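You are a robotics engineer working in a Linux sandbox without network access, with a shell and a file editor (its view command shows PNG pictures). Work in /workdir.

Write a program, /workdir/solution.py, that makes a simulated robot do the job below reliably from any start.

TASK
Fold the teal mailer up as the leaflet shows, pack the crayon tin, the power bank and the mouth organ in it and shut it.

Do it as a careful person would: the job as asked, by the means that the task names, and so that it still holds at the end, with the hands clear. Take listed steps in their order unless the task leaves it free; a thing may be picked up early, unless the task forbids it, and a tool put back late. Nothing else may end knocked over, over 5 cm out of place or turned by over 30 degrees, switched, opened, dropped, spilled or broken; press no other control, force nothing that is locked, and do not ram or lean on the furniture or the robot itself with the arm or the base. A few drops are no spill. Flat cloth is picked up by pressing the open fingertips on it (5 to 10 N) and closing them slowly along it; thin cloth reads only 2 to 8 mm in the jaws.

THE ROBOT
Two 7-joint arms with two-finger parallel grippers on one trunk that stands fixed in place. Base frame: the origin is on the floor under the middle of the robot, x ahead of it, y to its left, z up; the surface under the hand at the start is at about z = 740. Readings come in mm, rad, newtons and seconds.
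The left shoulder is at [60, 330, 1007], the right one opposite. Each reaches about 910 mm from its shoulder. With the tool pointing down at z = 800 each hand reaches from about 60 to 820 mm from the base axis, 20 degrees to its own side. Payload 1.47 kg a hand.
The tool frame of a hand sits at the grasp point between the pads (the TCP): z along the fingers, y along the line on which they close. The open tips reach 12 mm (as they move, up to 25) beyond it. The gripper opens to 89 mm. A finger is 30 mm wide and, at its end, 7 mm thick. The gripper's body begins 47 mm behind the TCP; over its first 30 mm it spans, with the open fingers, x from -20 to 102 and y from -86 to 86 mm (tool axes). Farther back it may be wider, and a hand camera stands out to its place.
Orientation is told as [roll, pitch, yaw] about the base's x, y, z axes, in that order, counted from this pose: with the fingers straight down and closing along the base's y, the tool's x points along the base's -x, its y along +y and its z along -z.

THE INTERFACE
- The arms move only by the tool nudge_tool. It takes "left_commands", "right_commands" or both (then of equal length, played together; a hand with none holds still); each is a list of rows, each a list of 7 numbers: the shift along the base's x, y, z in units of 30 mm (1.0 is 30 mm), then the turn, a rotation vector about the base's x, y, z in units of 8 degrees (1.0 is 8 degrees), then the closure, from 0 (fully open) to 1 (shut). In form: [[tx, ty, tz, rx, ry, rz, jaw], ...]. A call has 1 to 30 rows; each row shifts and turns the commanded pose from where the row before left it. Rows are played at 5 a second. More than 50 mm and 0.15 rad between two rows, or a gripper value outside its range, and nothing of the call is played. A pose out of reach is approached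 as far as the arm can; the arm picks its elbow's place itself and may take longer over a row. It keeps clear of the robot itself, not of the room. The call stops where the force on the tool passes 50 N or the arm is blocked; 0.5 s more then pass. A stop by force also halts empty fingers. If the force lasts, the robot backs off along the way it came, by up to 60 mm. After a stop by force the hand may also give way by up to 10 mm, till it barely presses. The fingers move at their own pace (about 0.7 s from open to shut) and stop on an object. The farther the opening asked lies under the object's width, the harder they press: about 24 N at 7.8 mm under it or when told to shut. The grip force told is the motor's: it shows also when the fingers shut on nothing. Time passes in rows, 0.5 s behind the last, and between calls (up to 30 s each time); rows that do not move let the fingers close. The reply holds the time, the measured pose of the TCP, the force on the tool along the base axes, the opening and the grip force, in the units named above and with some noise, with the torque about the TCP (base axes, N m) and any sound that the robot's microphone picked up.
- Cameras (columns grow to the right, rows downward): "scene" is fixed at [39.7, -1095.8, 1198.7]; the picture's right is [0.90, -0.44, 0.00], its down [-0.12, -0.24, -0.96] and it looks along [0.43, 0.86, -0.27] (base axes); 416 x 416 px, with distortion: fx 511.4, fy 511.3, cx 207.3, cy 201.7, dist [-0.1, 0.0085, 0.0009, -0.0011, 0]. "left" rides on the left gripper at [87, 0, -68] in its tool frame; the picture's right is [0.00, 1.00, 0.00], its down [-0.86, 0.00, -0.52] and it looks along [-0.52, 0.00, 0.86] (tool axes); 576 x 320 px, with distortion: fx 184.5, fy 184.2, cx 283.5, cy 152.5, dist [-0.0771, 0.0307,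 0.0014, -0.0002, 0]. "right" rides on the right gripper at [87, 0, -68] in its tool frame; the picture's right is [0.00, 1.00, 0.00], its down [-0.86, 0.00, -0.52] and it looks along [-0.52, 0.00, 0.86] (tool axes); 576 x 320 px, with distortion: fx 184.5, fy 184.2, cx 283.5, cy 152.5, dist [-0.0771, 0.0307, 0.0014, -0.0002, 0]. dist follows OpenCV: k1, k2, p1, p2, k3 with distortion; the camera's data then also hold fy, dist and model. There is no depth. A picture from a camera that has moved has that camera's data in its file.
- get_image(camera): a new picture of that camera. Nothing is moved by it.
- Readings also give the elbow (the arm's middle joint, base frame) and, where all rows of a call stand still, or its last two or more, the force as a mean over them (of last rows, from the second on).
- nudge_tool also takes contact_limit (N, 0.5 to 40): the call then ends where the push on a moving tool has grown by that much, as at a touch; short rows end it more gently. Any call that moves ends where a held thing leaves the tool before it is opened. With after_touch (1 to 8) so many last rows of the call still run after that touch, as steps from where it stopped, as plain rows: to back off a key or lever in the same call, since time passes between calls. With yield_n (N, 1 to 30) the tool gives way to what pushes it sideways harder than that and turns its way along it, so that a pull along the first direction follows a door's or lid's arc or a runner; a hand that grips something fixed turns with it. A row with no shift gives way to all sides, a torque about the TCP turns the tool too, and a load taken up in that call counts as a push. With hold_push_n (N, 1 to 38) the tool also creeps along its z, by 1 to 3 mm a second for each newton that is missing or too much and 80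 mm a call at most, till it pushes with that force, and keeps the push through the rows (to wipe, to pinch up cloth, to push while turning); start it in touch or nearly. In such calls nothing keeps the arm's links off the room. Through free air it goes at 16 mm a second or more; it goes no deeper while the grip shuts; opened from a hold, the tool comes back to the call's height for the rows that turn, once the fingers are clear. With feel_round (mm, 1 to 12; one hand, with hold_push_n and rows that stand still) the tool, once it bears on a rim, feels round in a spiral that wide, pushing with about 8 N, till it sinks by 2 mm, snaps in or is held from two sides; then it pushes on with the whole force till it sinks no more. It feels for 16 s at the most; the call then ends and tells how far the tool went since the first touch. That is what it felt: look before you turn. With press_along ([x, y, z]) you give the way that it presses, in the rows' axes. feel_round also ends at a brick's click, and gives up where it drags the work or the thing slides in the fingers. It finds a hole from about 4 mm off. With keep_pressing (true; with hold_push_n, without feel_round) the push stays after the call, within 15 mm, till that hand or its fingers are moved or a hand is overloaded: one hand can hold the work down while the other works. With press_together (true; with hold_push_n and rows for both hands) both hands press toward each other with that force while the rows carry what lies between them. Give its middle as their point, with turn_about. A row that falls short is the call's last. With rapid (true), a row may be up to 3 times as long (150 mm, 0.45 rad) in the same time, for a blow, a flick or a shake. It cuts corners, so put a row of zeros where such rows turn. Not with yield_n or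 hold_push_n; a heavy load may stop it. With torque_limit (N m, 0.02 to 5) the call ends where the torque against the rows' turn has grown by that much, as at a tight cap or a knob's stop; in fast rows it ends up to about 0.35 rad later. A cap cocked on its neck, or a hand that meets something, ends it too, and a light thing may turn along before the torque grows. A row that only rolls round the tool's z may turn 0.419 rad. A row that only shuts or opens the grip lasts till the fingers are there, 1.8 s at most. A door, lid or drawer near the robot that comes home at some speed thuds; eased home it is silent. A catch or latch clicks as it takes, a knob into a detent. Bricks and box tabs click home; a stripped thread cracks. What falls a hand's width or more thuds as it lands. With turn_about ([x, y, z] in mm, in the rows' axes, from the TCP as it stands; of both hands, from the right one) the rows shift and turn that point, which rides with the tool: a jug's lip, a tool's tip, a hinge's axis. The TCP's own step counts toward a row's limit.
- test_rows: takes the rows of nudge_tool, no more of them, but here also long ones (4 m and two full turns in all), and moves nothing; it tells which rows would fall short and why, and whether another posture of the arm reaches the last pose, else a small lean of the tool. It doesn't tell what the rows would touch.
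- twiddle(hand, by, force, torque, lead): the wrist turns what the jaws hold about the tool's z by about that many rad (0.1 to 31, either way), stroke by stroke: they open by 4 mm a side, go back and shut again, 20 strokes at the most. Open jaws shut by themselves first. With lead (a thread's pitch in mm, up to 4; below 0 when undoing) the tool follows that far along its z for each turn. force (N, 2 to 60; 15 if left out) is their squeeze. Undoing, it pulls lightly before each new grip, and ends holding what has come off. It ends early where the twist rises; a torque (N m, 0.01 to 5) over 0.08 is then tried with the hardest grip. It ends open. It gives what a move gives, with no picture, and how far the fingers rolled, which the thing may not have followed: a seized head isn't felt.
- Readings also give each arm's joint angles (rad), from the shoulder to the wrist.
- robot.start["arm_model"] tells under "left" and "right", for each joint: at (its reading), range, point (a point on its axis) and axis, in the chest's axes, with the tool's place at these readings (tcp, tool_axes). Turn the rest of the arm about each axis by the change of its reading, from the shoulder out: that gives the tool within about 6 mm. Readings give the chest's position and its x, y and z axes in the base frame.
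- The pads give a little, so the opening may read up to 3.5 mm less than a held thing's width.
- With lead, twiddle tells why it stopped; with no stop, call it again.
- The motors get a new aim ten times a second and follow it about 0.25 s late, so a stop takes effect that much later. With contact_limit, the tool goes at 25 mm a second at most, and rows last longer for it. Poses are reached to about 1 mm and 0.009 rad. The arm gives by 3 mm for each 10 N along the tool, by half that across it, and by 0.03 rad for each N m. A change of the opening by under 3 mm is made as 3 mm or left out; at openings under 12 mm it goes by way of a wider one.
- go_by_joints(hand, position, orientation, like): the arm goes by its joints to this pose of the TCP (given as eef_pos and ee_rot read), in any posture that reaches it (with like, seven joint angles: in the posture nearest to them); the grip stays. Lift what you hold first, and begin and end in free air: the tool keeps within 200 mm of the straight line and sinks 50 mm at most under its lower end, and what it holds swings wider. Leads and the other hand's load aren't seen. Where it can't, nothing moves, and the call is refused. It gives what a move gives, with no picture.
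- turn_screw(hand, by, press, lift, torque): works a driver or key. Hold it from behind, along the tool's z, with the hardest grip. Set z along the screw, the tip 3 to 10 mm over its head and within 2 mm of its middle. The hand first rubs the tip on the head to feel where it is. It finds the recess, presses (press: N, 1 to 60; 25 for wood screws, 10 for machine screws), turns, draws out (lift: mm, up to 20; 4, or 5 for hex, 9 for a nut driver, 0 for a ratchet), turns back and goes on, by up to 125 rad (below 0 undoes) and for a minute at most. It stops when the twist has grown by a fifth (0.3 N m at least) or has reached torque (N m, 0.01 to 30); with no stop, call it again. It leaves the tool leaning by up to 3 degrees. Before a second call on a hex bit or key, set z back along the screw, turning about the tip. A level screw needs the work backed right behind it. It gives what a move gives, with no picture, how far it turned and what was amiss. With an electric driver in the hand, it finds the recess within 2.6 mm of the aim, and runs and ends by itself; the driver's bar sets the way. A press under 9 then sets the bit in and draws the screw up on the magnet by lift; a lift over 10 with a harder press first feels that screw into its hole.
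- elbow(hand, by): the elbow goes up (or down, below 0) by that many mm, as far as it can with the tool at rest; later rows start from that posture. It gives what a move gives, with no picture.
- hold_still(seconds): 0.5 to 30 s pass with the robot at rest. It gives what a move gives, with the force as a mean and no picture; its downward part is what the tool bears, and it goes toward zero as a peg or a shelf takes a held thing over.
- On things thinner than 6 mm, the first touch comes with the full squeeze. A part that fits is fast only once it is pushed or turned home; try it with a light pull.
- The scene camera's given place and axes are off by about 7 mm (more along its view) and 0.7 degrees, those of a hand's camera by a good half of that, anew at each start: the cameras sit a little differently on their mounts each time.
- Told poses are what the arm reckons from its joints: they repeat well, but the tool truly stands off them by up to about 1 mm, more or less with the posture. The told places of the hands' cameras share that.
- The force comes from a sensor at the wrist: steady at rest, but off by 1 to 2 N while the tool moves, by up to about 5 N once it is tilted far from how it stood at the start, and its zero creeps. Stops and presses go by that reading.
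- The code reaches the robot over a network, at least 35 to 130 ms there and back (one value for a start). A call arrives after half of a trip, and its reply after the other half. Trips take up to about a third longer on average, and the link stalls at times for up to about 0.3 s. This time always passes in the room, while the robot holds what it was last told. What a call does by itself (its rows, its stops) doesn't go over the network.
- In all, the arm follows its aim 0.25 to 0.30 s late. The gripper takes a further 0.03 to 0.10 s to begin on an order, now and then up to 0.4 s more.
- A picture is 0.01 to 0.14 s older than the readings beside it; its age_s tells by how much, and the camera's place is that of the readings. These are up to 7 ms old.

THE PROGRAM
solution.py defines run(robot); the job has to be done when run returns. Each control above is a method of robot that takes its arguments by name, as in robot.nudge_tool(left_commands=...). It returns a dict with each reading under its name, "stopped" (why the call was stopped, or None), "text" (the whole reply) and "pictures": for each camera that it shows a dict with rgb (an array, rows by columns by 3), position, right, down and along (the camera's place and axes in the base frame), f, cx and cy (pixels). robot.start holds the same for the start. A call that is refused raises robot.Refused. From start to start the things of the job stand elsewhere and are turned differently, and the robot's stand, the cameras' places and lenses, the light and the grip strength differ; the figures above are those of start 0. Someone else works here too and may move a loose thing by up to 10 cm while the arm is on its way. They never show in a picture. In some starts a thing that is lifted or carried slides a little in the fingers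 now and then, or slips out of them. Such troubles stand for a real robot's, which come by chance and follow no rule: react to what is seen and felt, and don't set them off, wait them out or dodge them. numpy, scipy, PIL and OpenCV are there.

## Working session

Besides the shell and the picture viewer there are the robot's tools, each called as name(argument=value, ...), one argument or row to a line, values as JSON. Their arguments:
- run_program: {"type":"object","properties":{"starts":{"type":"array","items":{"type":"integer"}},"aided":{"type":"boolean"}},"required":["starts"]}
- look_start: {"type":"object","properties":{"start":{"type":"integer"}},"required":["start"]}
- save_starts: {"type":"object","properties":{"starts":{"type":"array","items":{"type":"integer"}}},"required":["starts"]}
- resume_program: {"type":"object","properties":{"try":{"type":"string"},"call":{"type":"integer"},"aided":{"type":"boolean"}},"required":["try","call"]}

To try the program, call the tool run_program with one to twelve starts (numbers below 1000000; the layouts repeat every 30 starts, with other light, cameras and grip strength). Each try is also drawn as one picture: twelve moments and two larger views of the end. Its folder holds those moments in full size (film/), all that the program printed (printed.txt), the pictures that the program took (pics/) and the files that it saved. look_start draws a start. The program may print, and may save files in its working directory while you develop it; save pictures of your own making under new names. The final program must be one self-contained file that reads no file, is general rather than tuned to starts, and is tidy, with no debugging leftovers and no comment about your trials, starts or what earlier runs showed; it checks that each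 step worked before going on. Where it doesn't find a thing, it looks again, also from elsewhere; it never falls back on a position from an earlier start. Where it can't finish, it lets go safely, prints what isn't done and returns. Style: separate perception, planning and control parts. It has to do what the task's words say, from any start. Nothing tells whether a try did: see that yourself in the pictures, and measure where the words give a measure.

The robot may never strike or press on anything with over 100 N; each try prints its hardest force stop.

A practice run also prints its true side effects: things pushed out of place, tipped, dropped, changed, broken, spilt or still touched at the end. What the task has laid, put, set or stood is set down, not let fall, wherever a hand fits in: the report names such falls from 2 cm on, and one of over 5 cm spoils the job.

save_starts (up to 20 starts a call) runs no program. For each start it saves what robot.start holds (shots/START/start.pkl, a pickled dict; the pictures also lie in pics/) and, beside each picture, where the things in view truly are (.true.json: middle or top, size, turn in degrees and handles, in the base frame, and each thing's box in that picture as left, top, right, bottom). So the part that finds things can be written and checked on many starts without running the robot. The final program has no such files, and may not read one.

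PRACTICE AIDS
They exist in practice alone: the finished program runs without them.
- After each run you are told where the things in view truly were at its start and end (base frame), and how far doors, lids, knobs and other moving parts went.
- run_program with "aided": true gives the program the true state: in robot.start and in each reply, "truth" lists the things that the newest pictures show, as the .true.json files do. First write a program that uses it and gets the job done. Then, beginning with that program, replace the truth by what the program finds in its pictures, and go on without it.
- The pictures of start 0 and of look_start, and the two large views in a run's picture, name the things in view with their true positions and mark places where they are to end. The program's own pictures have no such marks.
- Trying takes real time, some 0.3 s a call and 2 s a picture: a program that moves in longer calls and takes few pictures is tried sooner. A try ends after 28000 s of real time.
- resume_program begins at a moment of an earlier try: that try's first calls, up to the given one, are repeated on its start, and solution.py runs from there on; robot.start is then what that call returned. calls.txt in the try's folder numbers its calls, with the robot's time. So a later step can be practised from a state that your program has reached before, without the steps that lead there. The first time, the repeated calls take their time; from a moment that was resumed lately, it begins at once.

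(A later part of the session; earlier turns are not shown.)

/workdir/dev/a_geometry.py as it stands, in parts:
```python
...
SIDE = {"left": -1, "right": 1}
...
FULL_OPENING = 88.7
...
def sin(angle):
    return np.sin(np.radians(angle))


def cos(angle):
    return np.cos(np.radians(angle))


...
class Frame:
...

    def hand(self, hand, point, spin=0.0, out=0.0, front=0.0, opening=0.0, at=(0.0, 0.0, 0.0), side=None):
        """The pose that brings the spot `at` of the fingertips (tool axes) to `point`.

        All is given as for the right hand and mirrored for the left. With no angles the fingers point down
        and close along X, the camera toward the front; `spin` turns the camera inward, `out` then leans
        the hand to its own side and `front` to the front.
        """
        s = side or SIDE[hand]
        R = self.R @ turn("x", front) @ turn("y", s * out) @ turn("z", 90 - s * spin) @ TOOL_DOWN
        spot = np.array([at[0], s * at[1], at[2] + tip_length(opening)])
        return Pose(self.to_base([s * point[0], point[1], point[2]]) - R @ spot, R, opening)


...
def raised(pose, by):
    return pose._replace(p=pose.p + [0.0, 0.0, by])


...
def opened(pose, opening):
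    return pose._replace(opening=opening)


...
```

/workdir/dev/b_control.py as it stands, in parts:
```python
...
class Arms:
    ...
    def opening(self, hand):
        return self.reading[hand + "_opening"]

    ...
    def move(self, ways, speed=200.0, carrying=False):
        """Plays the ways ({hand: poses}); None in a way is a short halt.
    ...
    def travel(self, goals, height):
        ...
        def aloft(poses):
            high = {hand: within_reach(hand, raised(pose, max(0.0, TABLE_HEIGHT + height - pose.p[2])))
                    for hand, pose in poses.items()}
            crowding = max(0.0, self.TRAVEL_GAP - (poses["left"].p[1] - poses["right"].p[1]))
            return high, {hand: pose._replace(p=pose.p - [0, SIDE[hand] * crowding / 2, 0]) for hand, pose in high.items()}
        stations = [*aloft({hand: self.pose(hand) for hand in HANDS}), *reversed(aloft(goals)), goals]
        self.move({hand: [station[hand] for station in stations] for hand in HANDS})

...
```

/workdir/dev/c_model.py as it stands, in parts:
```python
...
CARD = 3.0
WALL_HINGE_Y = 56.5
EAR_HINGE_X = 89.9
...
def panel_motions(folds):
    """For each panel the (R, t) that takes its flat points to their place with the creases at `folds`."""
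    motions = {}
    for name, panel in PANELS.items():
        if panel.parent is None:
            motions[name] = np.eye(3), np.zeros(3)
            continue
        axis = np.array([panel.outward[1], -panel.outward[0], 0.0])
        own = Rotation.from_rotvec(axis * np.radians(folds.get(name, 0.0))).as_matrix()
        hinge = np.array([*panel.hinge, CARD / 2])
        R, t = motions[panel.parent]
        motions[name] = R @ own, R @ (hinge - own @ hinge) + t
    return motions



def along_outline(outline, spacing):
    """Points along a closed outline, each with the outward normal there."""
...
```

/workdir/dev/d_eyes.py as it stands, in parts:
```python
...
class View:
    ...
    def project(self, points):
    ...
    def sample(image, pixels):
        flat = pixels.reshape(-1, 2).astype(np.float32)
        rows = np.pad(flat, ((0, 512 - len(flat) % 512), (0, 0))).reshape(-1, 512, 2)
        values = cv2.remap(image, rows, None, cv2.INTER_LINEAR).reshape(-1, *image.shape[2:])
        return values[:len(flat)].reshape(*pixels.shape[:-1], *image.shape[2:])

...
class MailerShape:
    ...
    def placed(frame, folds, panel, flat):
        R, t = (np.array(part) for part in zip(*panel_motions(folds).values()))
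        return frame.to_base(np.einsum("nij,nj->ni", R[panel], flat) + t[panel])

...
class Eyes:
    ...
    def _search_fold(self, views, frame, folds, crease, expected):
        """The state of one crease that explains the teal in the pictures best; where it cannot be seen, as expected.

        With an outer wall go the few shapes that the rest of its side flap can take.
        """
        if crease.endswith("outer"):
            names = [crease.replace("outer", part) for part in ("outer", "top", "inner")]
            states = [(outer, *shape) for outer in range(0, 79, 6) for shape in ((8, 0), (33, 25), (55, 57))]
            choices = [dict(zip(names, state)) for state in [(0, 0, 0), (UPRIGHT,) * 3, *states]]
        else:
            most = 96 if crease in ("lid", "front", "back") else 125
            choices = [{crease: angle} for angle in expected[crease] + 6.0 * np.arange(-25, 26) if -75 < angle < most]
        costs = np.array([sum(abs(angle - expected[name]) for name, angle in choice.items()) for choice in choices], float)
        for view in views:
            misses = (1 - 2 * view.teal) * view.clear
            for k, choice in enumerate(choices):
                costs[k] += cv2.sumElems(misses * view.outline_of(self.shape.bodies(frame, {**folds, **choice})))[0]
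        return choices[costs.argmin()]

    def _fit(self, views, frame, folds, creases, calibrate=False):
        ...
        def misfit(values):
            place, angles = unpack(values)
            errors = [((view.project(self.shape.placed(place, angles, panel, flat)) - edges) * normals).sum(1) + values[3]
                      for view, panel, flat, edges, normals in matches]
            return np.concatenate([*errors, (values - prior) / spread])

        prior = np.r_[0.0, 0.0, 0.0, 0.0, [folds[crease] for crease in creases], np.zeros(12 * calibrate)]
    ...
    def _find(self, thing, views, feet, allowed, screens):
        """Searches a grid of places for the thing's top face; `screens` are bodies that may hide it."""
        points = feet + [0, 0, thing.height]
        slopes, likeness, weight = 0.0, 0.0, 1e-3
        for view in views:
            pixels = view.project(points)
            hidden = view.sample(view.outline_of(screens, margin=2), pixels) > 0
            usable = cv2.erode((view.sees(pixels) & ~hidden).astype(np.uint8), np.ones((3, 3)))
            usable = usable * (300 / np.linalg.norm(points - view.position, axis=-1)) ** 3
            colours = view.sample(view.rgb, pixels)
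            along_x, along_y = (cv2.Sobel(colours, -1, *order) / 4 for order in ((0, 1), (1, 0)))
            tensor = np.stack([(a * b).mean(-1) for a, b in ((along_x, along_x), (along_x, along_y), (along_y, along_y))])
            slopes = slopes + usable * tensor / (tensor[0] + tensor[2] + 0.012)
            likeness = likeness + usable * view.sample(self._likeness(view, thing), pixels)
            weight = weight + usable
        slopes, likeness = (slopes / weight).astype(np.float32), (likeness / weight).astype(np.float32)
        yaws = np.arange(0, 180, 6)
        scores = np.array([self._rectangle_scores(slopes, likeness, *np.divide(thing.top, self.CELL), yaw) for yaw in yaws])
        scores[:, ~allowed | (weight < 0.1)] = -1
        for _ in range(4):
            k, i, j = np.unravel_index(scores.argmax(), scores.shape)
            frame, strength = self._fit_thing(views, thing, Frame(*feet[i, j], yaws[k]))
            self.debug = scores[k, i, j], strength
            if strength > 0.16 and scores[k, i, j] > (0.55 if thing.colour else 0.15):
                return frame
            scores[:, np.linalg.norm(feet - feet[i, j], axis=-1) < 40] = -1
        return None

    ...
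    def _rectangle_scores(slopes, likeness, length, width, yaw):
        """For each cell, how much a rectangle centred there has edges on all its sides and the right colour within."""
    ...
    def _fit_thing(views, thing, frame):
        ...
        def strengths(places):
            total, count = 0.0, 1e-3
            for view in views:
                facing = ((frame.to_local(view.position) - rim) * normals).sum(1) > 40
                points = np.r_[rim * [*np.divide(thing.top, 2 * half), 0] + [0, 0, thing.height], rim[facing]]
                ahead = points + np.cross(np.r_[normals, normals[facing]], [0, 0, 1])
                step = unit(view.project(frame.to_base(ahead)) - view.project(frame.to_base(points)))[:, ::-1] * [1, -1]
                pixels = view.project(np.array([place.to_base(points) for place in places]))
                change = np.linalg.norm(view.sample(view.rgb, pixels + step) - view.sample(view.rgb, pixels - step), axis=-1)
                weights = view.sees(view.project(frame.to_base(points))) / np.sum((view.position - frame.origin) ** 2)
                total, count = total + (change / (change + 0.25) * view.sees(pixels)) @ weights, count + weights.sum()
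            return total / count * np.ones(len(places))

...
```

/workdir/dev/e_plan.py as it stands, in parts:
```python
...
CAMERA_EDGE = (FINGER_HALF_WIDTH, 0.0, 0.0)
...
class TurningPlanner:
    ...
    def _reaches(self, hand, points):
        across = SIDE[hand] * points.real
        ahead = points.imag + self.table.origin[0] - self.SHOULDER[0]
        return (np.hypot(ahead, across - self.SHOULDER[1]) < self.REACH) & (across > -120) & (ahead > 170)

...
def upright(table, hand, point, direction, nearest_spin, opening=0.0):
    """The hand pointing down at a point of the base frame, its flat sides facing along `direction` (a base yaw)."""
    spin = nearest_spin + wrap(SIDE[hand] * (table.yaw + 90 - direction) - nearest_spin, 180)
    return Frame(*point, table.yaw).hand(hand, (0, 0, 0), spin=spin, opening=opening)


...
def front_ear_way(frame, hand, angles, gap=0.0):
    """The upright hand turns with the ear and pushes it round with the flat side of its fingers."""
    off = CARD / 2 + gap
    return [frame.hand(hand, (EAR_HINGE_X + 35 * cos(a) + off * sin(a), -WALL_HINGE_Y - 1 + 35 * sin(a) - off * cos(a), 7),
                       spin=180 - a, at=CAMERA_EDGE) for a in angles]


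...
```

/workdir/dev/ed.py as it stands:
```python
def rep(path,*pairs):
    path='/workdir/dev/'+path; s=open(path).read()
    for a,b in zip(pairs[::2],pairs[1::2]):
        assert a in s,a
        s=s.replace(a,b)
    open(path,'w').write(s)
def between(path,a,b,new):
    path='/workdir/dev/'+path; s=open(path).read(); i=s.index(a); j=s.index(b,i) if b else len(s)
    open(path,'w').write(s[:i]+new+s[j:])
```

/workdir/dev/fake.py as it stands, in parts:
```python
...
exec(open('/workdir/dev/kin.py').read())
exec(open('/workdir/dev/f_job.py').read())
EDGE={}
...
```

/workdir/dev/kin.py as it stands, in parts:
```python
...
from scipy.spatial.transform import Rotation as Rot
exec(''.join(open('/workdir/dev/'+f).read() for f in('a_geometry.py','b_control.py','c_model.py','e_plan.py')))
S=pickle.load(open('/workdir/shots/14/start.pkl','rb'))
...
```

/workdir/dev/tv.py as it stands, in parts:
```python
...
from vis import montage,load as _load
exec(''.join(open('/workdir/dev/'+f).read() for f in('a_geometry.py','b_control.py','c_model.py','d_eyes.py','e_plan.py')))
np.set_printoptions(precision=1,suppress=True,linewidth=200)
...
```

```bash
cd /workdir; sed -n 1,300p dev/f_*.py
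```

```text
# ============================================================================================= job

class Job:
    """Folds, packs and shuts the mailer, and looks after each step whether it has worked."""

    def __init__(self, robot):
        self.arms = Arms(robot)
        self.eyes = Eyes()
        self.table = self.free_depth = self.mailer = None
        self.folds = {name: 0.0 for name in PANELS}
        self.places = {}
        self.packed = {}
        self.locked = set()
        self.held = None

    def steps(self):
        """Each step as what it is, its action, and the test that it is done."""
        def between(crease, low, high):
            return lambda: low <= self.folds[crease] <= high

        def doing(action, *arguments):
            return lambda: action(*arguments)

        steps = [("lay the blank out at the table's edge", self.lay_out, lambda: self.lies_at(FRONT_OVERHANGS)),
                 ("fold the back wall up", self.fold_back_wall, between("back", 70, 110)),
                 ("fold the front wall up", self.fold_front_wall, between("front", 70, 110))]
        for hand in ("right", "left"):
            steps += [(f"fold the {hand} front ear in", doing(self.fold_front_ear, hand),
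                       between(f"{hand} front ear", 65, 130)),
                      (f"fold the {hand} back ear in", doing(self.fold_back_ear, hand),
                       between(f"{hand} back ear", 65, 130))]
        for hand in ("right", "left"):
            steps.append((f"roll the {hand} side wall over and lock it", doing(self.roll_side_wall, hand),
                          doing(self.locked.__contains__, hand)))
        steps.append(("push the box onto the table", self.push_back, lambda: self.lies_at(self.packing_depth(), 25)))
        for thing in THINGS:
            steps.append((f"pack the {thing.name}", doing(self.pack, thing), doing(self.packed.__contains__, thing)))
        return steps + [("fold the tuck flap", self.crease_tuck, between("tuck", 65, 120)),
                        ("fold the wings", self.crease_wings,
                         lambda: min(self.folds[f"{hand} wing"] for hand in HANDS) > 80),
                        ("shut the lid", self.shut_lid, lambda: self.folds["lid"] > 85 and self.folds["tuck"] > 70)]

    def run(self):
        steps = self.steps()
        try:
            self.survey()
            while steps:
                self.attempt(*steps[0])
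                steps.pop(0)
        except (Unfinished, Mishap, self.arms.robot.Refused) as trouble:
            self.let_go()
            print(f"Stopped: {trouble}. Not done: {'; '.join(what for what, _, _ in steps)}.")

    def attempt(self, what, action, done, tries=4):
        for _ in range(tries):
            if done():
                return
            try:
                action()
            except Mishap as mishap:
                print(f"While trying to {what}: {mishap}")
                self.let_go()
                self.look(*self.loose_creases())
        if not done():
            raise Unfinished(f"could not {what}")

    def let_go(self):
        """Sets down what is carried and takes both hands up and away, last the one that holds the mailer down."""
        arms = self.arms
        if self.held and arms.opening(self.held) > 15:
            arms.touch(self.held, raised(arms.pose(self.held), TABLE_HEIGHT - arms.tip(self.held)[2]), 4)
        self.held = None
        for hand in sorted(HANDS, key=arms.pressing.__contains__):
            here = opened(arms.pose(hand), min(FULL_OPENING, arms.opening(hand) + (30 if arms.opening(hand) > 1.5 else 0)))
            if arms.tip(hand)[2] < TABLE_HEIGHT + 220:
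                away = backed_off(here, 80)
                try:
                    arms.move({hand: [here, None, None, away, raised(away, 90)]}, speed=80)
                except Mishap as mishap:
                    print(f"While taking the {hand} hand away: {mishap}")

    # ----------------------------------------------------------------------------------- looking

    def survey(self):
        """Looks over the whole table: for its edge, the blank and the things."""
        for hand in sorted(HANDS, key=lambda hand: -abs(self.arms.pose(hand).p[1])):
            self.arms.take_posture(hand, survey_poses(hand)[0], upright_posture(0))
        for _ in range(3):
            pictures = self.survey_pictures()
            self.mailer = self.eyes.find_blank(pictures)
            if self.mailer:
                break
        else:
            raise Unfinished("the blank was not found")
        self.table, self.free_depth = self.eyes.find_table(pictures, self.mailer)
        self.note_things(pictures)

    def survey_pictures(self):
        pictures = []
        for left, right in zip(survey_poses("left"), survey_poses("right")):
            self.arms.travel({"left": left, "right": right}, 240)
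            pictures += [self.arms.picture(hand) for hand in HANDS]
        return pictures

    def note_things(self, pictures):
        for thing in THINGS:
            if thing not in self.packed:
                self.places[thing] = self.eyes.find_thing(thing, pictures, self.mailer, self.folds)

    def loose_creases(self):
        sides = [f"{hand} {part}" for hand in HANDS if hand not in self.locked
                 for part in ("outer", "front ear", "back ear")]
        return ["front", "back", "lid", "tuck", "left wing", "right wing"] + sides

    def look(self, *creases):
        """Measures from above where the mailer lies and how far the named creases are folded. Returns the pictures."""
        self.arms.travel({hand: viewpoint(self.table, self.mailer, hand) for hand in HANDS}, 235)
        for hand in HANDS:
            if self.arms.shoulder_twist(hand) > 35:
                self.arms.take_posture(hand, raised(self.arms.pose(hand), 40), upright_posture(270))
        pictures = [self.arms.picture(hand) for hand in HANDS]
        self.mailer, self.folds = self.eyes.measure_mailer(pictures, self.mailer, self.folds, creases) or self.search()
        return pictures

    def search(self):
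        """Looks over the whole table for a mailer that is not where it should be. Returns its frame and folds."""
        flat = max(map(abs, self.folds.values())) < 15
        for _ in range(2):
            pictures = self.survey_pictures()
            for guess in (self.mailer, self.eyes.likeliest_place(pictures, self.folds)):
                found = self.eyes.measure_mailer(pictures, guess, self.folds, [] if flat else self.loose_creases())
                if found:
                    return found
        raise Unfinished("the mailer was not found again")

    def approach(self, goals, height):
        """Brings the hands near the mailer, and makes sure that it has not been moved meanwhile."""
        self.arms.travel(goals, height)
        if not self.eyes.mailer_in_place([self.arms.picture(hand) for hand in HANDS], self.mailer, self.folds):
            before = self.mailer
            self.look()
            if np.abs(before.place_of(self.mailer)).max() > 4:
                raise Mishap("the mailer has been moved")
            self.arms.travel(goals, height)

    def lies_at(self, depth, tolerance=4.0):
        _, y, yaw = self.table.place_of(self.mailer)
        return abs(y - depth) < tolerance and abs(yaw) < tolerance / 2

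    def packing_depth(self):
        return max(480 - self.table.origin[0], 70.0)

    # ---------------------------------------------------------------------------- moving things

    def pick(self, thing):
        """Takes a thing by its long sides and lifts it just clear of the others. Returns where it lay."""
        arms = self.arms
        for _ in range(5):
            if self.places[thing] is None:
                self.note_things(self.survey_pictures())
                continue
            place = self.places[thing]
            hand = "right" if self.table.place_of(place)[0] > 0 else "left"
            grasp = upright(self.table, hand, place.origin + [0, 0, 4], place.yaw, 150, thing.width)
            arms.travel({hand: opened(raised(grasp, 75), FULL_OPENING), OTHER[hand]: self.aside(OTHER[hand])}, 215)
            seen = self.places[thing] = self.eyes.find_thing(thing, [arms.picture(hand)], self.mailer, self.folds)
            if seen and np.linalg.norm(seen.origin - place.origin) < 20 and abs(wrap(seen.yaw - place.yaw, 180)) < 20:
                break
        else:
            raise Mishap(f"the {thing.name} was not found")
        grasp = Pose(grasp.p + seen.origin - place.origin, turn("z", wrap(seen.yaw - place.yaw, 180)) @ grasp.R,
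                     thing.width + 22)
        arms.move({hand: [raised(grasp, 28), None]}, speed=150)
        arms.touch(hand, grasp, 8)
        if arms.pose(hand).p[2] > grasp.p[2] + 6:
            raise Mishap(f"the fingers met something beside the {thing.name}")
        arms.set_opening(hand, thing.width - 8)
        self.held, self.places[thing] = hand, None
        arms.move({hand: [opened(raised(grasp, 24), thing.width - 8), None]}, speed=80, carrying=True)
        self.check_grip(thing)
        return seen

    def aside(self, hand):
        pose = viewpoint(self.table, self.mailer, hand)
        return shifted(pose, self.table, x=SIDE[hand] * 90)

    def check_grip(self, thing):
        if abs(self.arms.opening(self.held) - thing.width + 1) > 5:
            raise Mishap(f"the {thing.name} is not in the fingers")

    def set_down(self, thing, pose, deeper=5.0):
        """Lowers the held thing until it stands, at `pose` or a little deeper, and lets go. False if it is held up."""
        arms, hand = self.arms, self.held
        self.check_grip(thing)
        arms.touch(hand, raised(pose, -deeper), 3)
        if arms.pose(hand).p[2] > pose.p[2] + 12:
            return False
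        self.check_grip(thing)
        arms.set_opening(hand, thing.width + 10)
        self.held = None
        arms.move({hand: [raised(arms.pose(hand), 90)]}, speed=120)
        return True

    def clear_space(self):
        """Moves the things that lie in the way of the blank or the hands to the side."""
        if None in self.places.values():
            self.note_things(self.survey_pictures())
        for thing in THINGS:
            if self.places[thing] and abs(self.table.place_of(self.places[thing])[0]) < WORK_HALF_WIDTH:
                place = self.pick(thing)
                spot = parking_place(self.table, place, self.mailer, [frame for frame in self.places.values() if frame])
                here = self.arms.pose(self.held)
                over = here._replace(p=np.array([*spot.origin[:2], here.p[2]]))
                self.arms.move({self.held: [over, None]}, speed=150, carrying=True)
                if not self.set_down(thing, raised(over, -24)):
                    raise Mishap(f"the {thing.name} did not reach the table")
                self.places[thing] = Frame(*spot.origin, place.yaw)

    def stack_height(self):
        return CARD + sum(thing.height for thing in self.packed)

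    def note_packed(self, thing, pictures):
        """Notes the thing as packed if the pictures show it in the box."""
        for level in (self.stack_height(), CARD):
            seen = self.eyes.find_near(thing, pictures, self.mailer.to_base([0, PACKING_Y, level]), 62)
            if seen:
                self.packed[thing] = self.mailer.place_of(seen)
                self.places[thing] = None
                return True
        return False

    def pack(self, thing):
        """Lays a thing on those already in the box: the wide ones from front to back, the narrow one across."""
        if self.places[thing] is None and self.note_packed(thing, self.look()):
            return
        self.pick(thing)
        arms, hand, spin = self.arms, self.held, 0 if thing.width > 35 else 270
        across, level = SIDE[hand] * packing_place(thing, self.packed.values()), self.stack_height() + 4

        def at(x, z, turned=spin):
            return opened(self.mailer.hand(hand, (x, PACKING_Y, z), spin=turned, opening=thing.width), thing.width - 8)
        aside, high = at(215, 28, max(spin, 20)), BOX_HEIGHT + 14
        arms.move({hand: [aside._replace(R=arms.pose(hand).R), aside, at(160, 28), None]}, speed=150, carrying=True)
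        self.check_grip(thing)
        arms.move({hand: [at(160, high), at(across, high), None]}, speed=150, carrying=True)
        if not self.set_down(thing, at(across, level), deeper=level - CARD):
            arms.move({hand: [at(across, high + 15), at(200, high + 15), at(200, 40)]}, speed=120, carrying=True)
            raise Mishap(f"the {thing.name} met the box's rim")
        self.keep_off_front_wall(thing, hand)
        self.note_packed(thing, self.look())

    def keep_off_front_wall(self, thing, hand):
        """Sets the thing just laid down farther back if it lies where the tuck flap has to go."""
        arms = self.arms
        grasp = raised(arms.pose(hand), -90)
        seen = self.eyes.find_near(thing, [arms.picture(hand)], arms.tip(hand) - [0, 0, 94], 30)
        shift = seen and PACKING_Y - self.mailer.place_of(seen)[1]
        if thing.width > 35 and shift and shift > 5:
            arms.move({hand: [raised(grasp, 20), None]}, speed=100)
            arms.touch(hand, grasp, 8)
            arms.set_opening(hand, thing.width - 8)
            self.held, goal = hand, shifted(opened(grasp, thing.width - 8), self.mailer, y=shift)
            arms.move({hand: [opened(raised(grasp, 5), goal.opening), raised(goal, 5), None]}, speed=40, carrying=True)
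            self.set_down(thing, goal)

    # --------------------------------------------------------------------------- moving the mailer

    def lay_out(self):
        """Turns the blank until its lid points away from the robot and its front wall overhangs the table."""
        self.clear_space()
        self.look()
        for _ in range(12):
            if TurningPlanner.arrived(*self.table.place_of(self.mailer), slack=12):
                break
            obstacles = [frame for frame in self.places.values() if frame]
            strokes = TurningPlanner(self.table, self.free_depth, obstacles).plan(self.mailer)
            if not strokes:
                raise Mishap("there is no room to turn the blank")
            self.swing(strokes[0])
        else:
            raise Mishap("the blank does not come round")
        self.slide_to(FRONT_OVERHANGS)

    def swing(self, stroke):
        arms, pusher, pinner = self.arms, stroke.hand, OTHER[stroke.hand]
        pin, way = stroke_ways(self.table, self.mailer, stroke)
        self.approach({pinner: raised(pin, 60), pusher: raised(way[0], 60)}, 200)
        arms.move({pinner: [raised(pin, 8)], pusher: [raised(way[0], 8)]}, speed=120)
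        arms.move({pinner: [pin], pusher: [way[0]]}, speed=30)
        arms.move({pinner: [None], pusher: way[1:]}, speed=55)
        arms.move({pinner: [raised(pin, 40)], pusher: [raised(way[-1], 40)]})
        swung = self.mailer.shifted(stroke.pin.real, stroke.pin.imag, stroke.angle)
        self.mailer = swung.shifted(-stroke.pin.real, -stroke.pin.imag)
        self.look()

    def slide_to(self, depth):
        """Both hands draw or push the mailer by its side flaps, square to the table, to `depth` behind the edge."""
        for _ in range(3):
```

```bash
cd /workdir; sed -n 301,600p dev/f_*.py
```

```text
            if self.lies_at(depth):
                return
            x, y, yaw = self.table.place_of(self.mailer)
            room_to_square = abs(y - depth) > 3.5 * abs(yaw)
            aim = depth if room_to_square else depth + 8 + 7 * abs(yaw)
            goal, sense = self.table.shifted(x, aim), np.sign(aim - y)
            starts = {hand: side_flap_push(self.mailer, hand, sense, 9) for hand in HANDS}
            self.approach({hand: raised(starts[hand], 8) for hand in HANDS}, 215)
            self.arms.move({hand: [starts[hand]] for hand in HANDS}, speed=30)
            self.arms.move({hand: [side_flap_push(goal, hand, sense), None] for hand in HANDS}, speed=40)
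            ends = {hand: side_flap_push(goal, hand, sense, 5) for hand in HANDS}
            self.arms.move({hand: [ends[hand], raised(ends[hand], 60)] for hand in HANDS})
            self.mailer = goal
            self.look()

    def push_back(self):
        """Both hands push the box by its front wall to where it is packed and shut."""
        arms, box = self.arms, self.mailer
        x, y, _ = self.table.place_of(box)
        goal = self.table.shifted(x, max(y + 5, self.packing_depth()))
        self.approach({hand: raised(front_wall_push(box, hand, 14), 95) for hand in HANDS}, 200)
        arms.move({hand: [front_wall_push(box, hand, 14)] for hand in HANDS}, speed=120)
        arms.move({hand: [front_wall_push(goal, hand, 0), None] for hand in HANDS}, speed=50)
        arms.move({hand: [front_wall_push(goal, hand, 14), raised(front_wall_push(goal, hand, 14), 100)]
                   for hand in HANDS})
        self.mailer = goal
        self.look("lid")

    # ------------------------------------------------------------------------------------ folding

    def hold(self, hand, pose, force):
        self.arms.move({hand: [raised(pose, 25), raised(pose, 6)]}, speed=150)
        self.arms.move({hand: [raised(pose, -1)]}, speed=30)
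        self.arms.hold_down(hand, force)

    def fold_back_wall(self):
        """Pressing the overhang rocks the lid off the table; the right hand takes its wing and folds the wall over."""
        self.slide_to(FRONT_OVERHANGS)
        arms, box = self.arms, self.mailer
        edge, tilt = -self.table.place_of(box)[1] - 4, 16.0
        lever = LID_HINGE_Y - edge

        def rocker(z):
            return box.hand("left", (50, edge - 22, z), at=FAR_EDGE)

        def holder(z):
            return box.hand("left", (55, -42, z), spin=10, front=20, at=CAMERA_EDGE)
        grip = wing_grip(box, "right", (edge + lever * cos(tilt), lever * sin(tilt)), tilt, 60)
        self.approach({"left": rocker(12), "right": backed_off(grip, 75)}, 150)
        arms.move({"left": [rocker(-7.8), None]}, speed=15)
        arms.move({"left": [None], "right": [grip]}, speed=100)
        arms.move({"left": [None], "right": [opened(grip, 0)]})
        if arms.opening("right") < CARD / 2:
            self.let_go()
            return self.survey()
        arms.move({"left": [rocker(40), holder(45), holder(22)]}, speed=150)
        arms.move({"left": [holder(2)], "right": back_wall_way(box, [34], [30])}, speed=20)
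        arms.hold_down("left", 28)
        for start, end in ((34, 90), (90, 135), (135, 146), (146, 151), (151, 156)):
            backs = sweep(start, end, 6)[1:]
            slopes = np.interp(backs, [34, 60, 85, 110, 156], [30, 52, 68, 74, 82])
            arms.move({"right": back_wall_way(box, backs, slopes) + [None]}, speed=40)
        arms.wait(20)
        backs = sweep(156, 92, 6)
        arms.move({"right": back_wall_way(box, backs, np.interp(backs, [92, 156], [56, 82])) + [None]}, speed=60)
        arms.set_opening("right", 30)
        arms.move({"right": [backed_off(arms.pose("right"), 80)]})
        arms.lift("left", 30)
        self.folds.update({"back": UPRIGHT, "lid": -42, "left back ear": -42, "right back ear": -42})
        self.look("back", "lid", "left back ear", "right back ear")

    def fold_front_wall(self):
        if not self.lies_at(FRONT_OVERHANGS, 9):
            self.slide_to(FRONT_OVERHANGS)
        arms, box = self.arms, self.mailer
        holder = box.hand("left", (58, 20, CARD))
        way = front_wall_way(box, [-12])
        start = shifted(way[0], box, y=-22)
        self.approach({"left": box.hand("left", (110, -20, 200)), "right": box.hand("right", (130, -100, 200))}, 200)
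        arms.move({"left": [raised(holder, 120), raised(holder, 40)],
                   "right": [box.hand("right", (120, -120, 100), spin=10, front=10), raised(start, 50)]})
        self.hold("left", holder, 30)
        arms.move({"right": [start, None] + way}, speed=100)
        for begin, end in ((-12, 135), (135, 148), (148, 153)):
            arms.move({"right": front_wall_way(box, sweep(begin, end)) + [None]}, speed=50)
        arms.wait(20)
        way = front_wall_way(box, sweep(153, 68))
        arms.move({"right": way + [raised(way[-1], 60)]}, speed=80)
        arms.lift("left", 90)
        self.folds.update({"front": UPRIGHT, "left front ear": -24, "right front ear": -24})
        self.look("front", "left front ear", "right front ear")

    def fold_front_ear(self, hand):
        arms, box, other = self.arms, self.mailer, OTHER[hand]
        holder, way = floor_hold(box, other), front_ear_way(box, hand, [-42], gap=16)
        self.approach({other: raised(holder, 80), hand: raised(way[0], 80)}, 215)
        self.hold(other, holder, 25)
        arms.move({hand: way + [None]})
        arms.move({hand: front_ear_way(box, hand, sweep(-42, 151, 7)) + [None]}, speed=60)
        arms.wait(10)
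        way = front_ear_way(box, hand, sweep(151, 70, 7))
        arms.move({hand: way + [raised(way[-1], 70)]}, speed=100)
        arms.move({hand: [box.hand(hand, (170, -50, 150), spin=150)], other: [raised(holder, 90)]})
        self.folds[f"{hand} front ear"] = UPRIGHT
        self.look("front", f"{hand} front ear")

    def fold_back_ear(self, hand):
        arms, box, other = self.arms, self.mailer, OTHER[hand]
        holder = floor_hold(box, other)

        def behind(x, y):
            return behind_back_ear(box, hand, x, y)
        self.approach({other: raised(holder, 80), hand: raised(behind(195, 118), 20)}, 215)
        self.hold(other, holder, 25)
        arms.move({hand: [behind(170, 118), behind(124, 118), None]})
        arms.move({hand: [behind(126, 70)] + back_ear_way(box, hand, sweep(45, 90, 12)) + [None]}, speed=50)
        arms.move({hand: back_ear_way(box, hand, sweep(90, 153, 12)[1:]) + [None]}, speed=50)
        arms.wait(10)
        way = back_ear_way(box, hand, sweep(153, 70, 12))
        arms.move({hand: way + [backed_off(way[-1], 80)]}, speed=100)
        arms.lift(other, 90)
        self.folds[f"{hand} back ear"] = UPRIGHT
        self.look("back", "lid", f"{hand} back ear")

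    def roll_side_wall(self, hand):
        """Rolls a side flap over its two ears and locks it; one that has sprung back is taken up as it stands."""
        arms, other, outer = self.arms, OTHER[hand], self.folds[f"{hand} outer"]
        curled = self.folds[f"{hand} inner"] > 40
        if outer < 15 and not self.locked:
            self.slide_to(SIDES_OVERHANG)
        holder = floor_hold(self.mailer, other)
        if curled:
            way = flap_catch_way(self.mailer, hand, outer)
            start = backed_off(way[0], 70)
        else:
            start = ear_press(self.mailer, hand, 100 if outer < 15 else 160)
        self.approach({other: raised(holder, 80), hand: start}, 215)
        self.hold(other, holder, 20)
        if curled:
            arms.move({hand: way + [None]}, speed=50)
            self.narrow_on_wall(hand, 56, sweep(CATCH_OPENING, ROLL_OPENING, 5)[1:])
        else:
            if outer < 15:
                self.square_walls(hand)
                self.lift_flap(hand)
            self.roll_flap(hand)
        arms.hold_down(other, 8)
        self.lock_flap(hand)
        arms.lift(other, 90)
        self.look("front", "back", "lid", f"{hand} outer")
        if self.folds[f"{hand} outer"] < 80:
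            self.locked.discard(hand)

    def square_walls(self, hand):
        """Folding the ears has dragged the walls outward; pressing and drawing the ears together stands them upright."""
        self.arms.move({hand: [ear_press(self.mailer, hand, 68), None]}, speed=60)
        for opening in (76, 70, 64, 58):
            self.arms.press(hand, 12, opening)
        self.arms.lift(hand, 45)

    def lift_flap(self, hand):
        """Lifts the side flap where it overhangs the table and creases it, so that it stands out at a slant."""
        arms, box, outward = self.arms, self.mailer, SIDE[hand]
        way = flap_lift_way(box, hand, [-12])
        start = shifted(way[0], box, x=outward * 22)
        arms.move({hand: [raised(start, 100), raised(start, 50)]})
        arms.move({hand: [start, None] + way}, speed=80)
        arms.move({hand: flap_lift_way(box, hand, sweep(-12, 20)[1:]) + [None]}, speed=60)
        arms.move({hand: flap_lift_way(box, hand, sweep(20, 128)[1:]) + [None]}, speed=70)
        arms.wait(3)
        way = flap_lift_way(box, hand, sweep(128, 40)[1:])
        arms.move({hand: way + [shifted(way[-1], box, x=outward * 110)]}, speed=120)

    def roll_flap(self, hand):
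        way = flap_roll_way(self.mailer, hand)
        start = shifted(way[0], self.mailer, x=SIDE[hand] * 25, z=10)
        self.arms.move({hand: [raised(start, max(0.0, self.arms.pose(hand).p[2] - start.p[2])), start, way[0]]}, speed=100)
        self.arms.move({hand: way[1:] + [None]}, speed=50)

    def narrow_on_wall(self, hand, height, openings):
        """Narrows the jaws astride the side wall by the inner finger alone."""
        way, last = [], self.arms.asked[hand]
        for opening in openings:
            pose = straddle(self.mailer, hand, height, opening, 1)
            way += [opened(pose, last), pose]
            last = opening
        self.arms.move({hand: way + [None]}, speed=15)

    def squeeze_wall(self, hand):
        """Squeezes the inner wall against the ears. Its tabs catch on the floor; rocking the hand lifts them over."""
        arms, box = self.arms, self.mailer
        arms.move({hand: [straddle(box, hand, height, ROLL_OPENING, 2.3) for height in (56, 32)] + [None]}, speed=25)
        self.narrow_on_wall(hand, 32, (32, 28, 24, 21))
        arms.set_opening(hand, 0)
        for _ in range(5):
            width = max(arms.opening(hand) - 7, 12)
            way = [straddle(box, hand, 32, width, 0.5, out) for out in (3, 6, 9, 9)]
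            way += [straddle(box, hand, 35 - out / 3, 10, 0, out) for out in (6, 3, 0, 0)]
            arms.move({hand: [opened(pose, 0) for pose in way] + [None]}, speed=15)
            if arms.opening(hand) < 12:
                break
        lowered = raised(arms.pose(hand), -2)
        arms.move({hand: [lowered, None, opened(lowered, 40), None, None]})
        arms.move({hand: [raised(arms.pose(hand), 70)]}, speed=60)

    def lock_flap(self, hand):
        """Squeezes the rolled flap together and presses it down until its tabs click into the floor."""
        arms, clicks = self.arms, self.arms.clicks
        try:
            self.squeeze_wall(hand)
            top = self.mailer.hand(hand, (87, -2, BOX_HEIGHT + 5), spin=180, front=5)
            arms.move({hand: [raised(top, 25), None, None, top, None]}, speed=100)
            arms.press(hand, 22, 0, seconds=2.4)
            arms.lift(hand, 45)
        finally:
            self.folds.update({f"{hand} {part}": UPRIGHT for part in ("outer", "top", "inner")})
            if arms.clicks > clicks:
                self.locked.add(hand)

    def crease_tuck(self):
        arms, box, lid = self.arms, self.mailer, self.folds["lid"]
        holder, grip = wall_hold(box), opened(tuck_grip(box, lid, 0), 50)
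        self.approach({"left": raised(holder, 60), "right": backed_off(grip, 90)}, 230)
        self.hold("left", holder, 10)
        arms.move({"right": [grip, None]}, speed=100)
        arms.set_opening("right", 0)
        arms.move({"right": [tuck_grip(box, lid, tuck) for tuck in sweep(0, 142, 7)[1:]] + [None]}, speed=80)
        arms.wait(15)
        arms.move({"right": [tuck_grip(box, lid, tuck) for tuck in sweep(142, 88, 7)[1:]] + [None]}, speed=80)
        arms.set_opening("right", 20)
        arms.move({"right": [backed_off(arms.pose("right"), 100)], "left": [raised(holder, 60)]})
        self.folds.update({"tuck": 85, "right wing": -12})
        self.look("lid", "tuck", "right wing")

    def crease_wings(self):
        """Both hands bend the wings up, then take them from the side and clamp them against the lid."""
        arms, box, lid = self.arms, self.mailer, self.folds["lid"]

        def both(way, speed):
            arms.move({hand: way(hand) + [None] for hand in HANDS}, speed=speed)

        def pinch(*states):
            return lambda hand: [wing_pinch(box, hand, lid, *np.atleast_1d(state)) for state in states]

        def clamp(*states):
            return lambda hand: [wing_clamp(box, hand, lid, *state) for state in states]
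        self.approach({hand: backed_off(wing_pinch(box, hand, lid, 0, 50), 70) for hand in HANDS}, 215)
        both(pinch((0, 50)), 100)
        arms.move({hand: pinch(0)(hand) for hand in HANDS})
        both(pinch(*sweep(0, 93, 7)[1:]), 100)
        arms.wait(5)
        both(pinch(*sweep(93, 56, 7)[1:]), 100)
        arms.move({hand: pinch((56, 20))(hand) for hand in HANDS})
        both(lambda hand: [backed_off(arms.pose(hand), 50)] + clamp((160, 8, 38), (130, 8, 38))(hand), 200)
        both(clamp((95, 8, 38), (75, 1, 31), (50, 0, 30)), 50)
        both(clamp((50, 0, 15), (50, 0, 15)), 30)
        arms.wait(12)
        both(clamp((50, 2, 32), (85, 4, 34), (160, 4, 34)), 60)
        self.folds.update({"left wing": 96, "right wing": 96})
        self.look("lid", "tuck", "left wing", "right wing")

    def shut_lid(self):
        """The right hand brings the lid over, squeezes the tuck flap behind the front wall and presses it home."""
        arms, box, lid = self.arms, self.mailer, min(self.folds["lid"], 45)

        def tongs(*state):
            return lid_tongs(box, *state)

        def reach(angle):
            return np.interp(angle, [-40, 0, 50], [100, 92, 62])
        holder, start = wall_hold(box), shifted(tongs(lid, reach(lid)), box, y=14)
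        self.approach({"left": raised(holder, 60), "right": raised(start, 80)}, 230)
        self.hold("left", holder, 10)
        arms.move({"right": [start]}, speed=100)
        arms.move({"right": [tongs(angle, reach(angle)) for angle in sweep(lid, 50, 8)] + [None]}, speed=60)
        for state in ((50, 62, None, 80), (50, 62, None, 70), (51, 61, 98), (53, 58, 112)):
            arms.move({"right": [opened(tongs(*state), arms.asked["right"]), None, tongs(*state), None]}, speed=30)
        for state in ((57, 54, 114), (62, 49, 113), (68, 42, 108)):
            arms.move({"right": [tongs(*state), None]}, speed=30)
        opening = arms.asked["right"]

        def pressing(y, z):
            return box.hand("right", (0, y - opening / 2, z), spin=270, opening=opening)
        arms.move({"right": [pressing(6, 80), pressing(-8, 78), pressing(-30, 74), pressing(-32, 70), None]}, speed=30)
        arms.press("right", 8, opening, seconds=3)
        arms.wait(8)
        arms.move({"right": [pressing(-32, 140)], "left": [None, raised(holder, 60)]}, speed=60)
        self.folds.update({"lid": UPRIGHT, "tuck": UPRIGHT})
        self.look("lid", "tuck")


def run(robot):
    Job(robot).run()
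```

```bash
cd /workdir; cat > /tmp/e.py <<'EOF'
exec(open('/workdir/dev/ed.py').read())
rep('a_geometry.py', "at=(0.0, 0.0, 0.0), side=None):", "at=(0.0, 0.0, 0.0)):", "s = side or SIDE[hand]", "s = SIDE[hand]")
rep('c_model.py', "    return motions\n\n\n\ndef", "    return motions\n\n\ndef")
rep('b_control.py', """            return high, {hand: pose._replace(p=pose.p - [0, SIDE[hand] * crowding / 2, 0]) for hand, pose in high.items()}
""", """            return high, {hand: pose._replace(p=pose.p - [0, SIDE[hand] * crowding / 2, 0])
                          for hand, pose in high.items()}
""")
rep('d_eyes.py', """        costs = np.array([sum(abs(angle - expected[name]) for name, angle in choice.items()) for choice in choices], float)
""", """        costs = np.array([sum(abs(angle - expected[name]) for name, angle in choice.items())
                          for choice in choices], float)
""", """            errors = [((view.project(self.shape.placed(place, angles, panel, flat)) - edges) * normals).sum(1) + values[3]
                      for view, panel, flat, edges, normals in matches]
            return np.concatenate([*errors, (values - prior) / spread])
""", """            errors = [((view.project(self.shape.placed(place, angles, panel, flat)) - edges) * normals).sum(1)
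                      for view, panel, flat, edges, normals in matches]
            return np.r_[np.concatenate(errors) + values[3], (values - prior) / spread]
""", """            tensor = np.stack([(a * b).mean(-1) for a, b in ((along_x, along_x), (along_x, along_y), (along_y, along_y))])
""", """            tensor = np.stack([along_x * along_x, along_x * along_y, along_y * along_y]).mean(-1)
""", """        scores = np.array([self._rectangle_scores(slopes, likeness, *np.divide(thing.top, self.CELL), yaw) for yaw in yaws])
""", """        length, width = np.divide(thing.top, self.CELL)
        scores = np.array([self._rectangle_scores(slopes, likeness, length, width, yaw) for yaw in yaws])
""", """                change = np.linalg.norm(view.sample(view.rgb, pixels + step) - view.sample(view.rgb, pixels - step), axis=-1)
""", """                one_side, other_side = (view.sample(view.rgb, pixels + k * step) for k in (1, -1))
                change = np.linalg.norm(one_side - other_side, axis=-1)
""")
rep('e_plan.py', """    off = CARD / 2 + gap
    return [frame.hand(hand, (EAR_HINGE_X + 35 * cos(a) + off * sin(a), -WALL_HINGE_Y - 1 + 35 * sin(a) - off * cos(a), 7),
                       spin=180 - a, at=CAMERA_EDGE) for a in angles]
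""", """    way, off = [], CARD / 2 + gap
    for a in angles:
        point = (EAR_HINGE_X + 35 * cos(a) + off * sin(a), -WALL_HINGE_Y - 1 + 35 * sin(a) - off * cos(a), 7)
        way.append(frame.hand(hand, point, spin=180 - a, at=CAMERA_EDGE))
    return way
""")
rep('f_job.py', """            here = opened(arms.pose(hand), min(FULL_OPENING, arms.opening(hand) + (30 if arms.opening(hand) > 1.5 else 0)))
""", """            wider = 30 if arms.opening(hand) > 1.5 else 0
            here = opened(arms.pose(hand), min(FULL_OPENING, arms.opening(hand) + wider))
""", """        \"\"\"Folding the ears has dragged the walls outward; pressing and drawing the ears together stands them upright.\"\"\"
""", """        \"\"\"Folding the ears drags the walls outward; pressing and drawing the ears together stands them upright.\"\"\"
""", """        self.arms.move({hand: [raised(start, max(0.0, self.arms.pose(hand).p[2] - start.p[2])), start, way[0]]}, speed=100)
""", """        above = raised(start, max(0.0, self.arms.pose(hand).p[2] - start.p[2]))
        self.arms.move({hand: [above, start, way[0]]}, speed=100)
""")
EOF
python3 /tmp/e.py; ./mkfinal; awk 'length>120{print FILENAME": "FNR": "length}' solution.py; python3 -m pyflakes solution.py 2>&1 | head; grep -n "debug\|truth\|open(" solution.py
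```

```text
python3.13: No module named pyflakes
```

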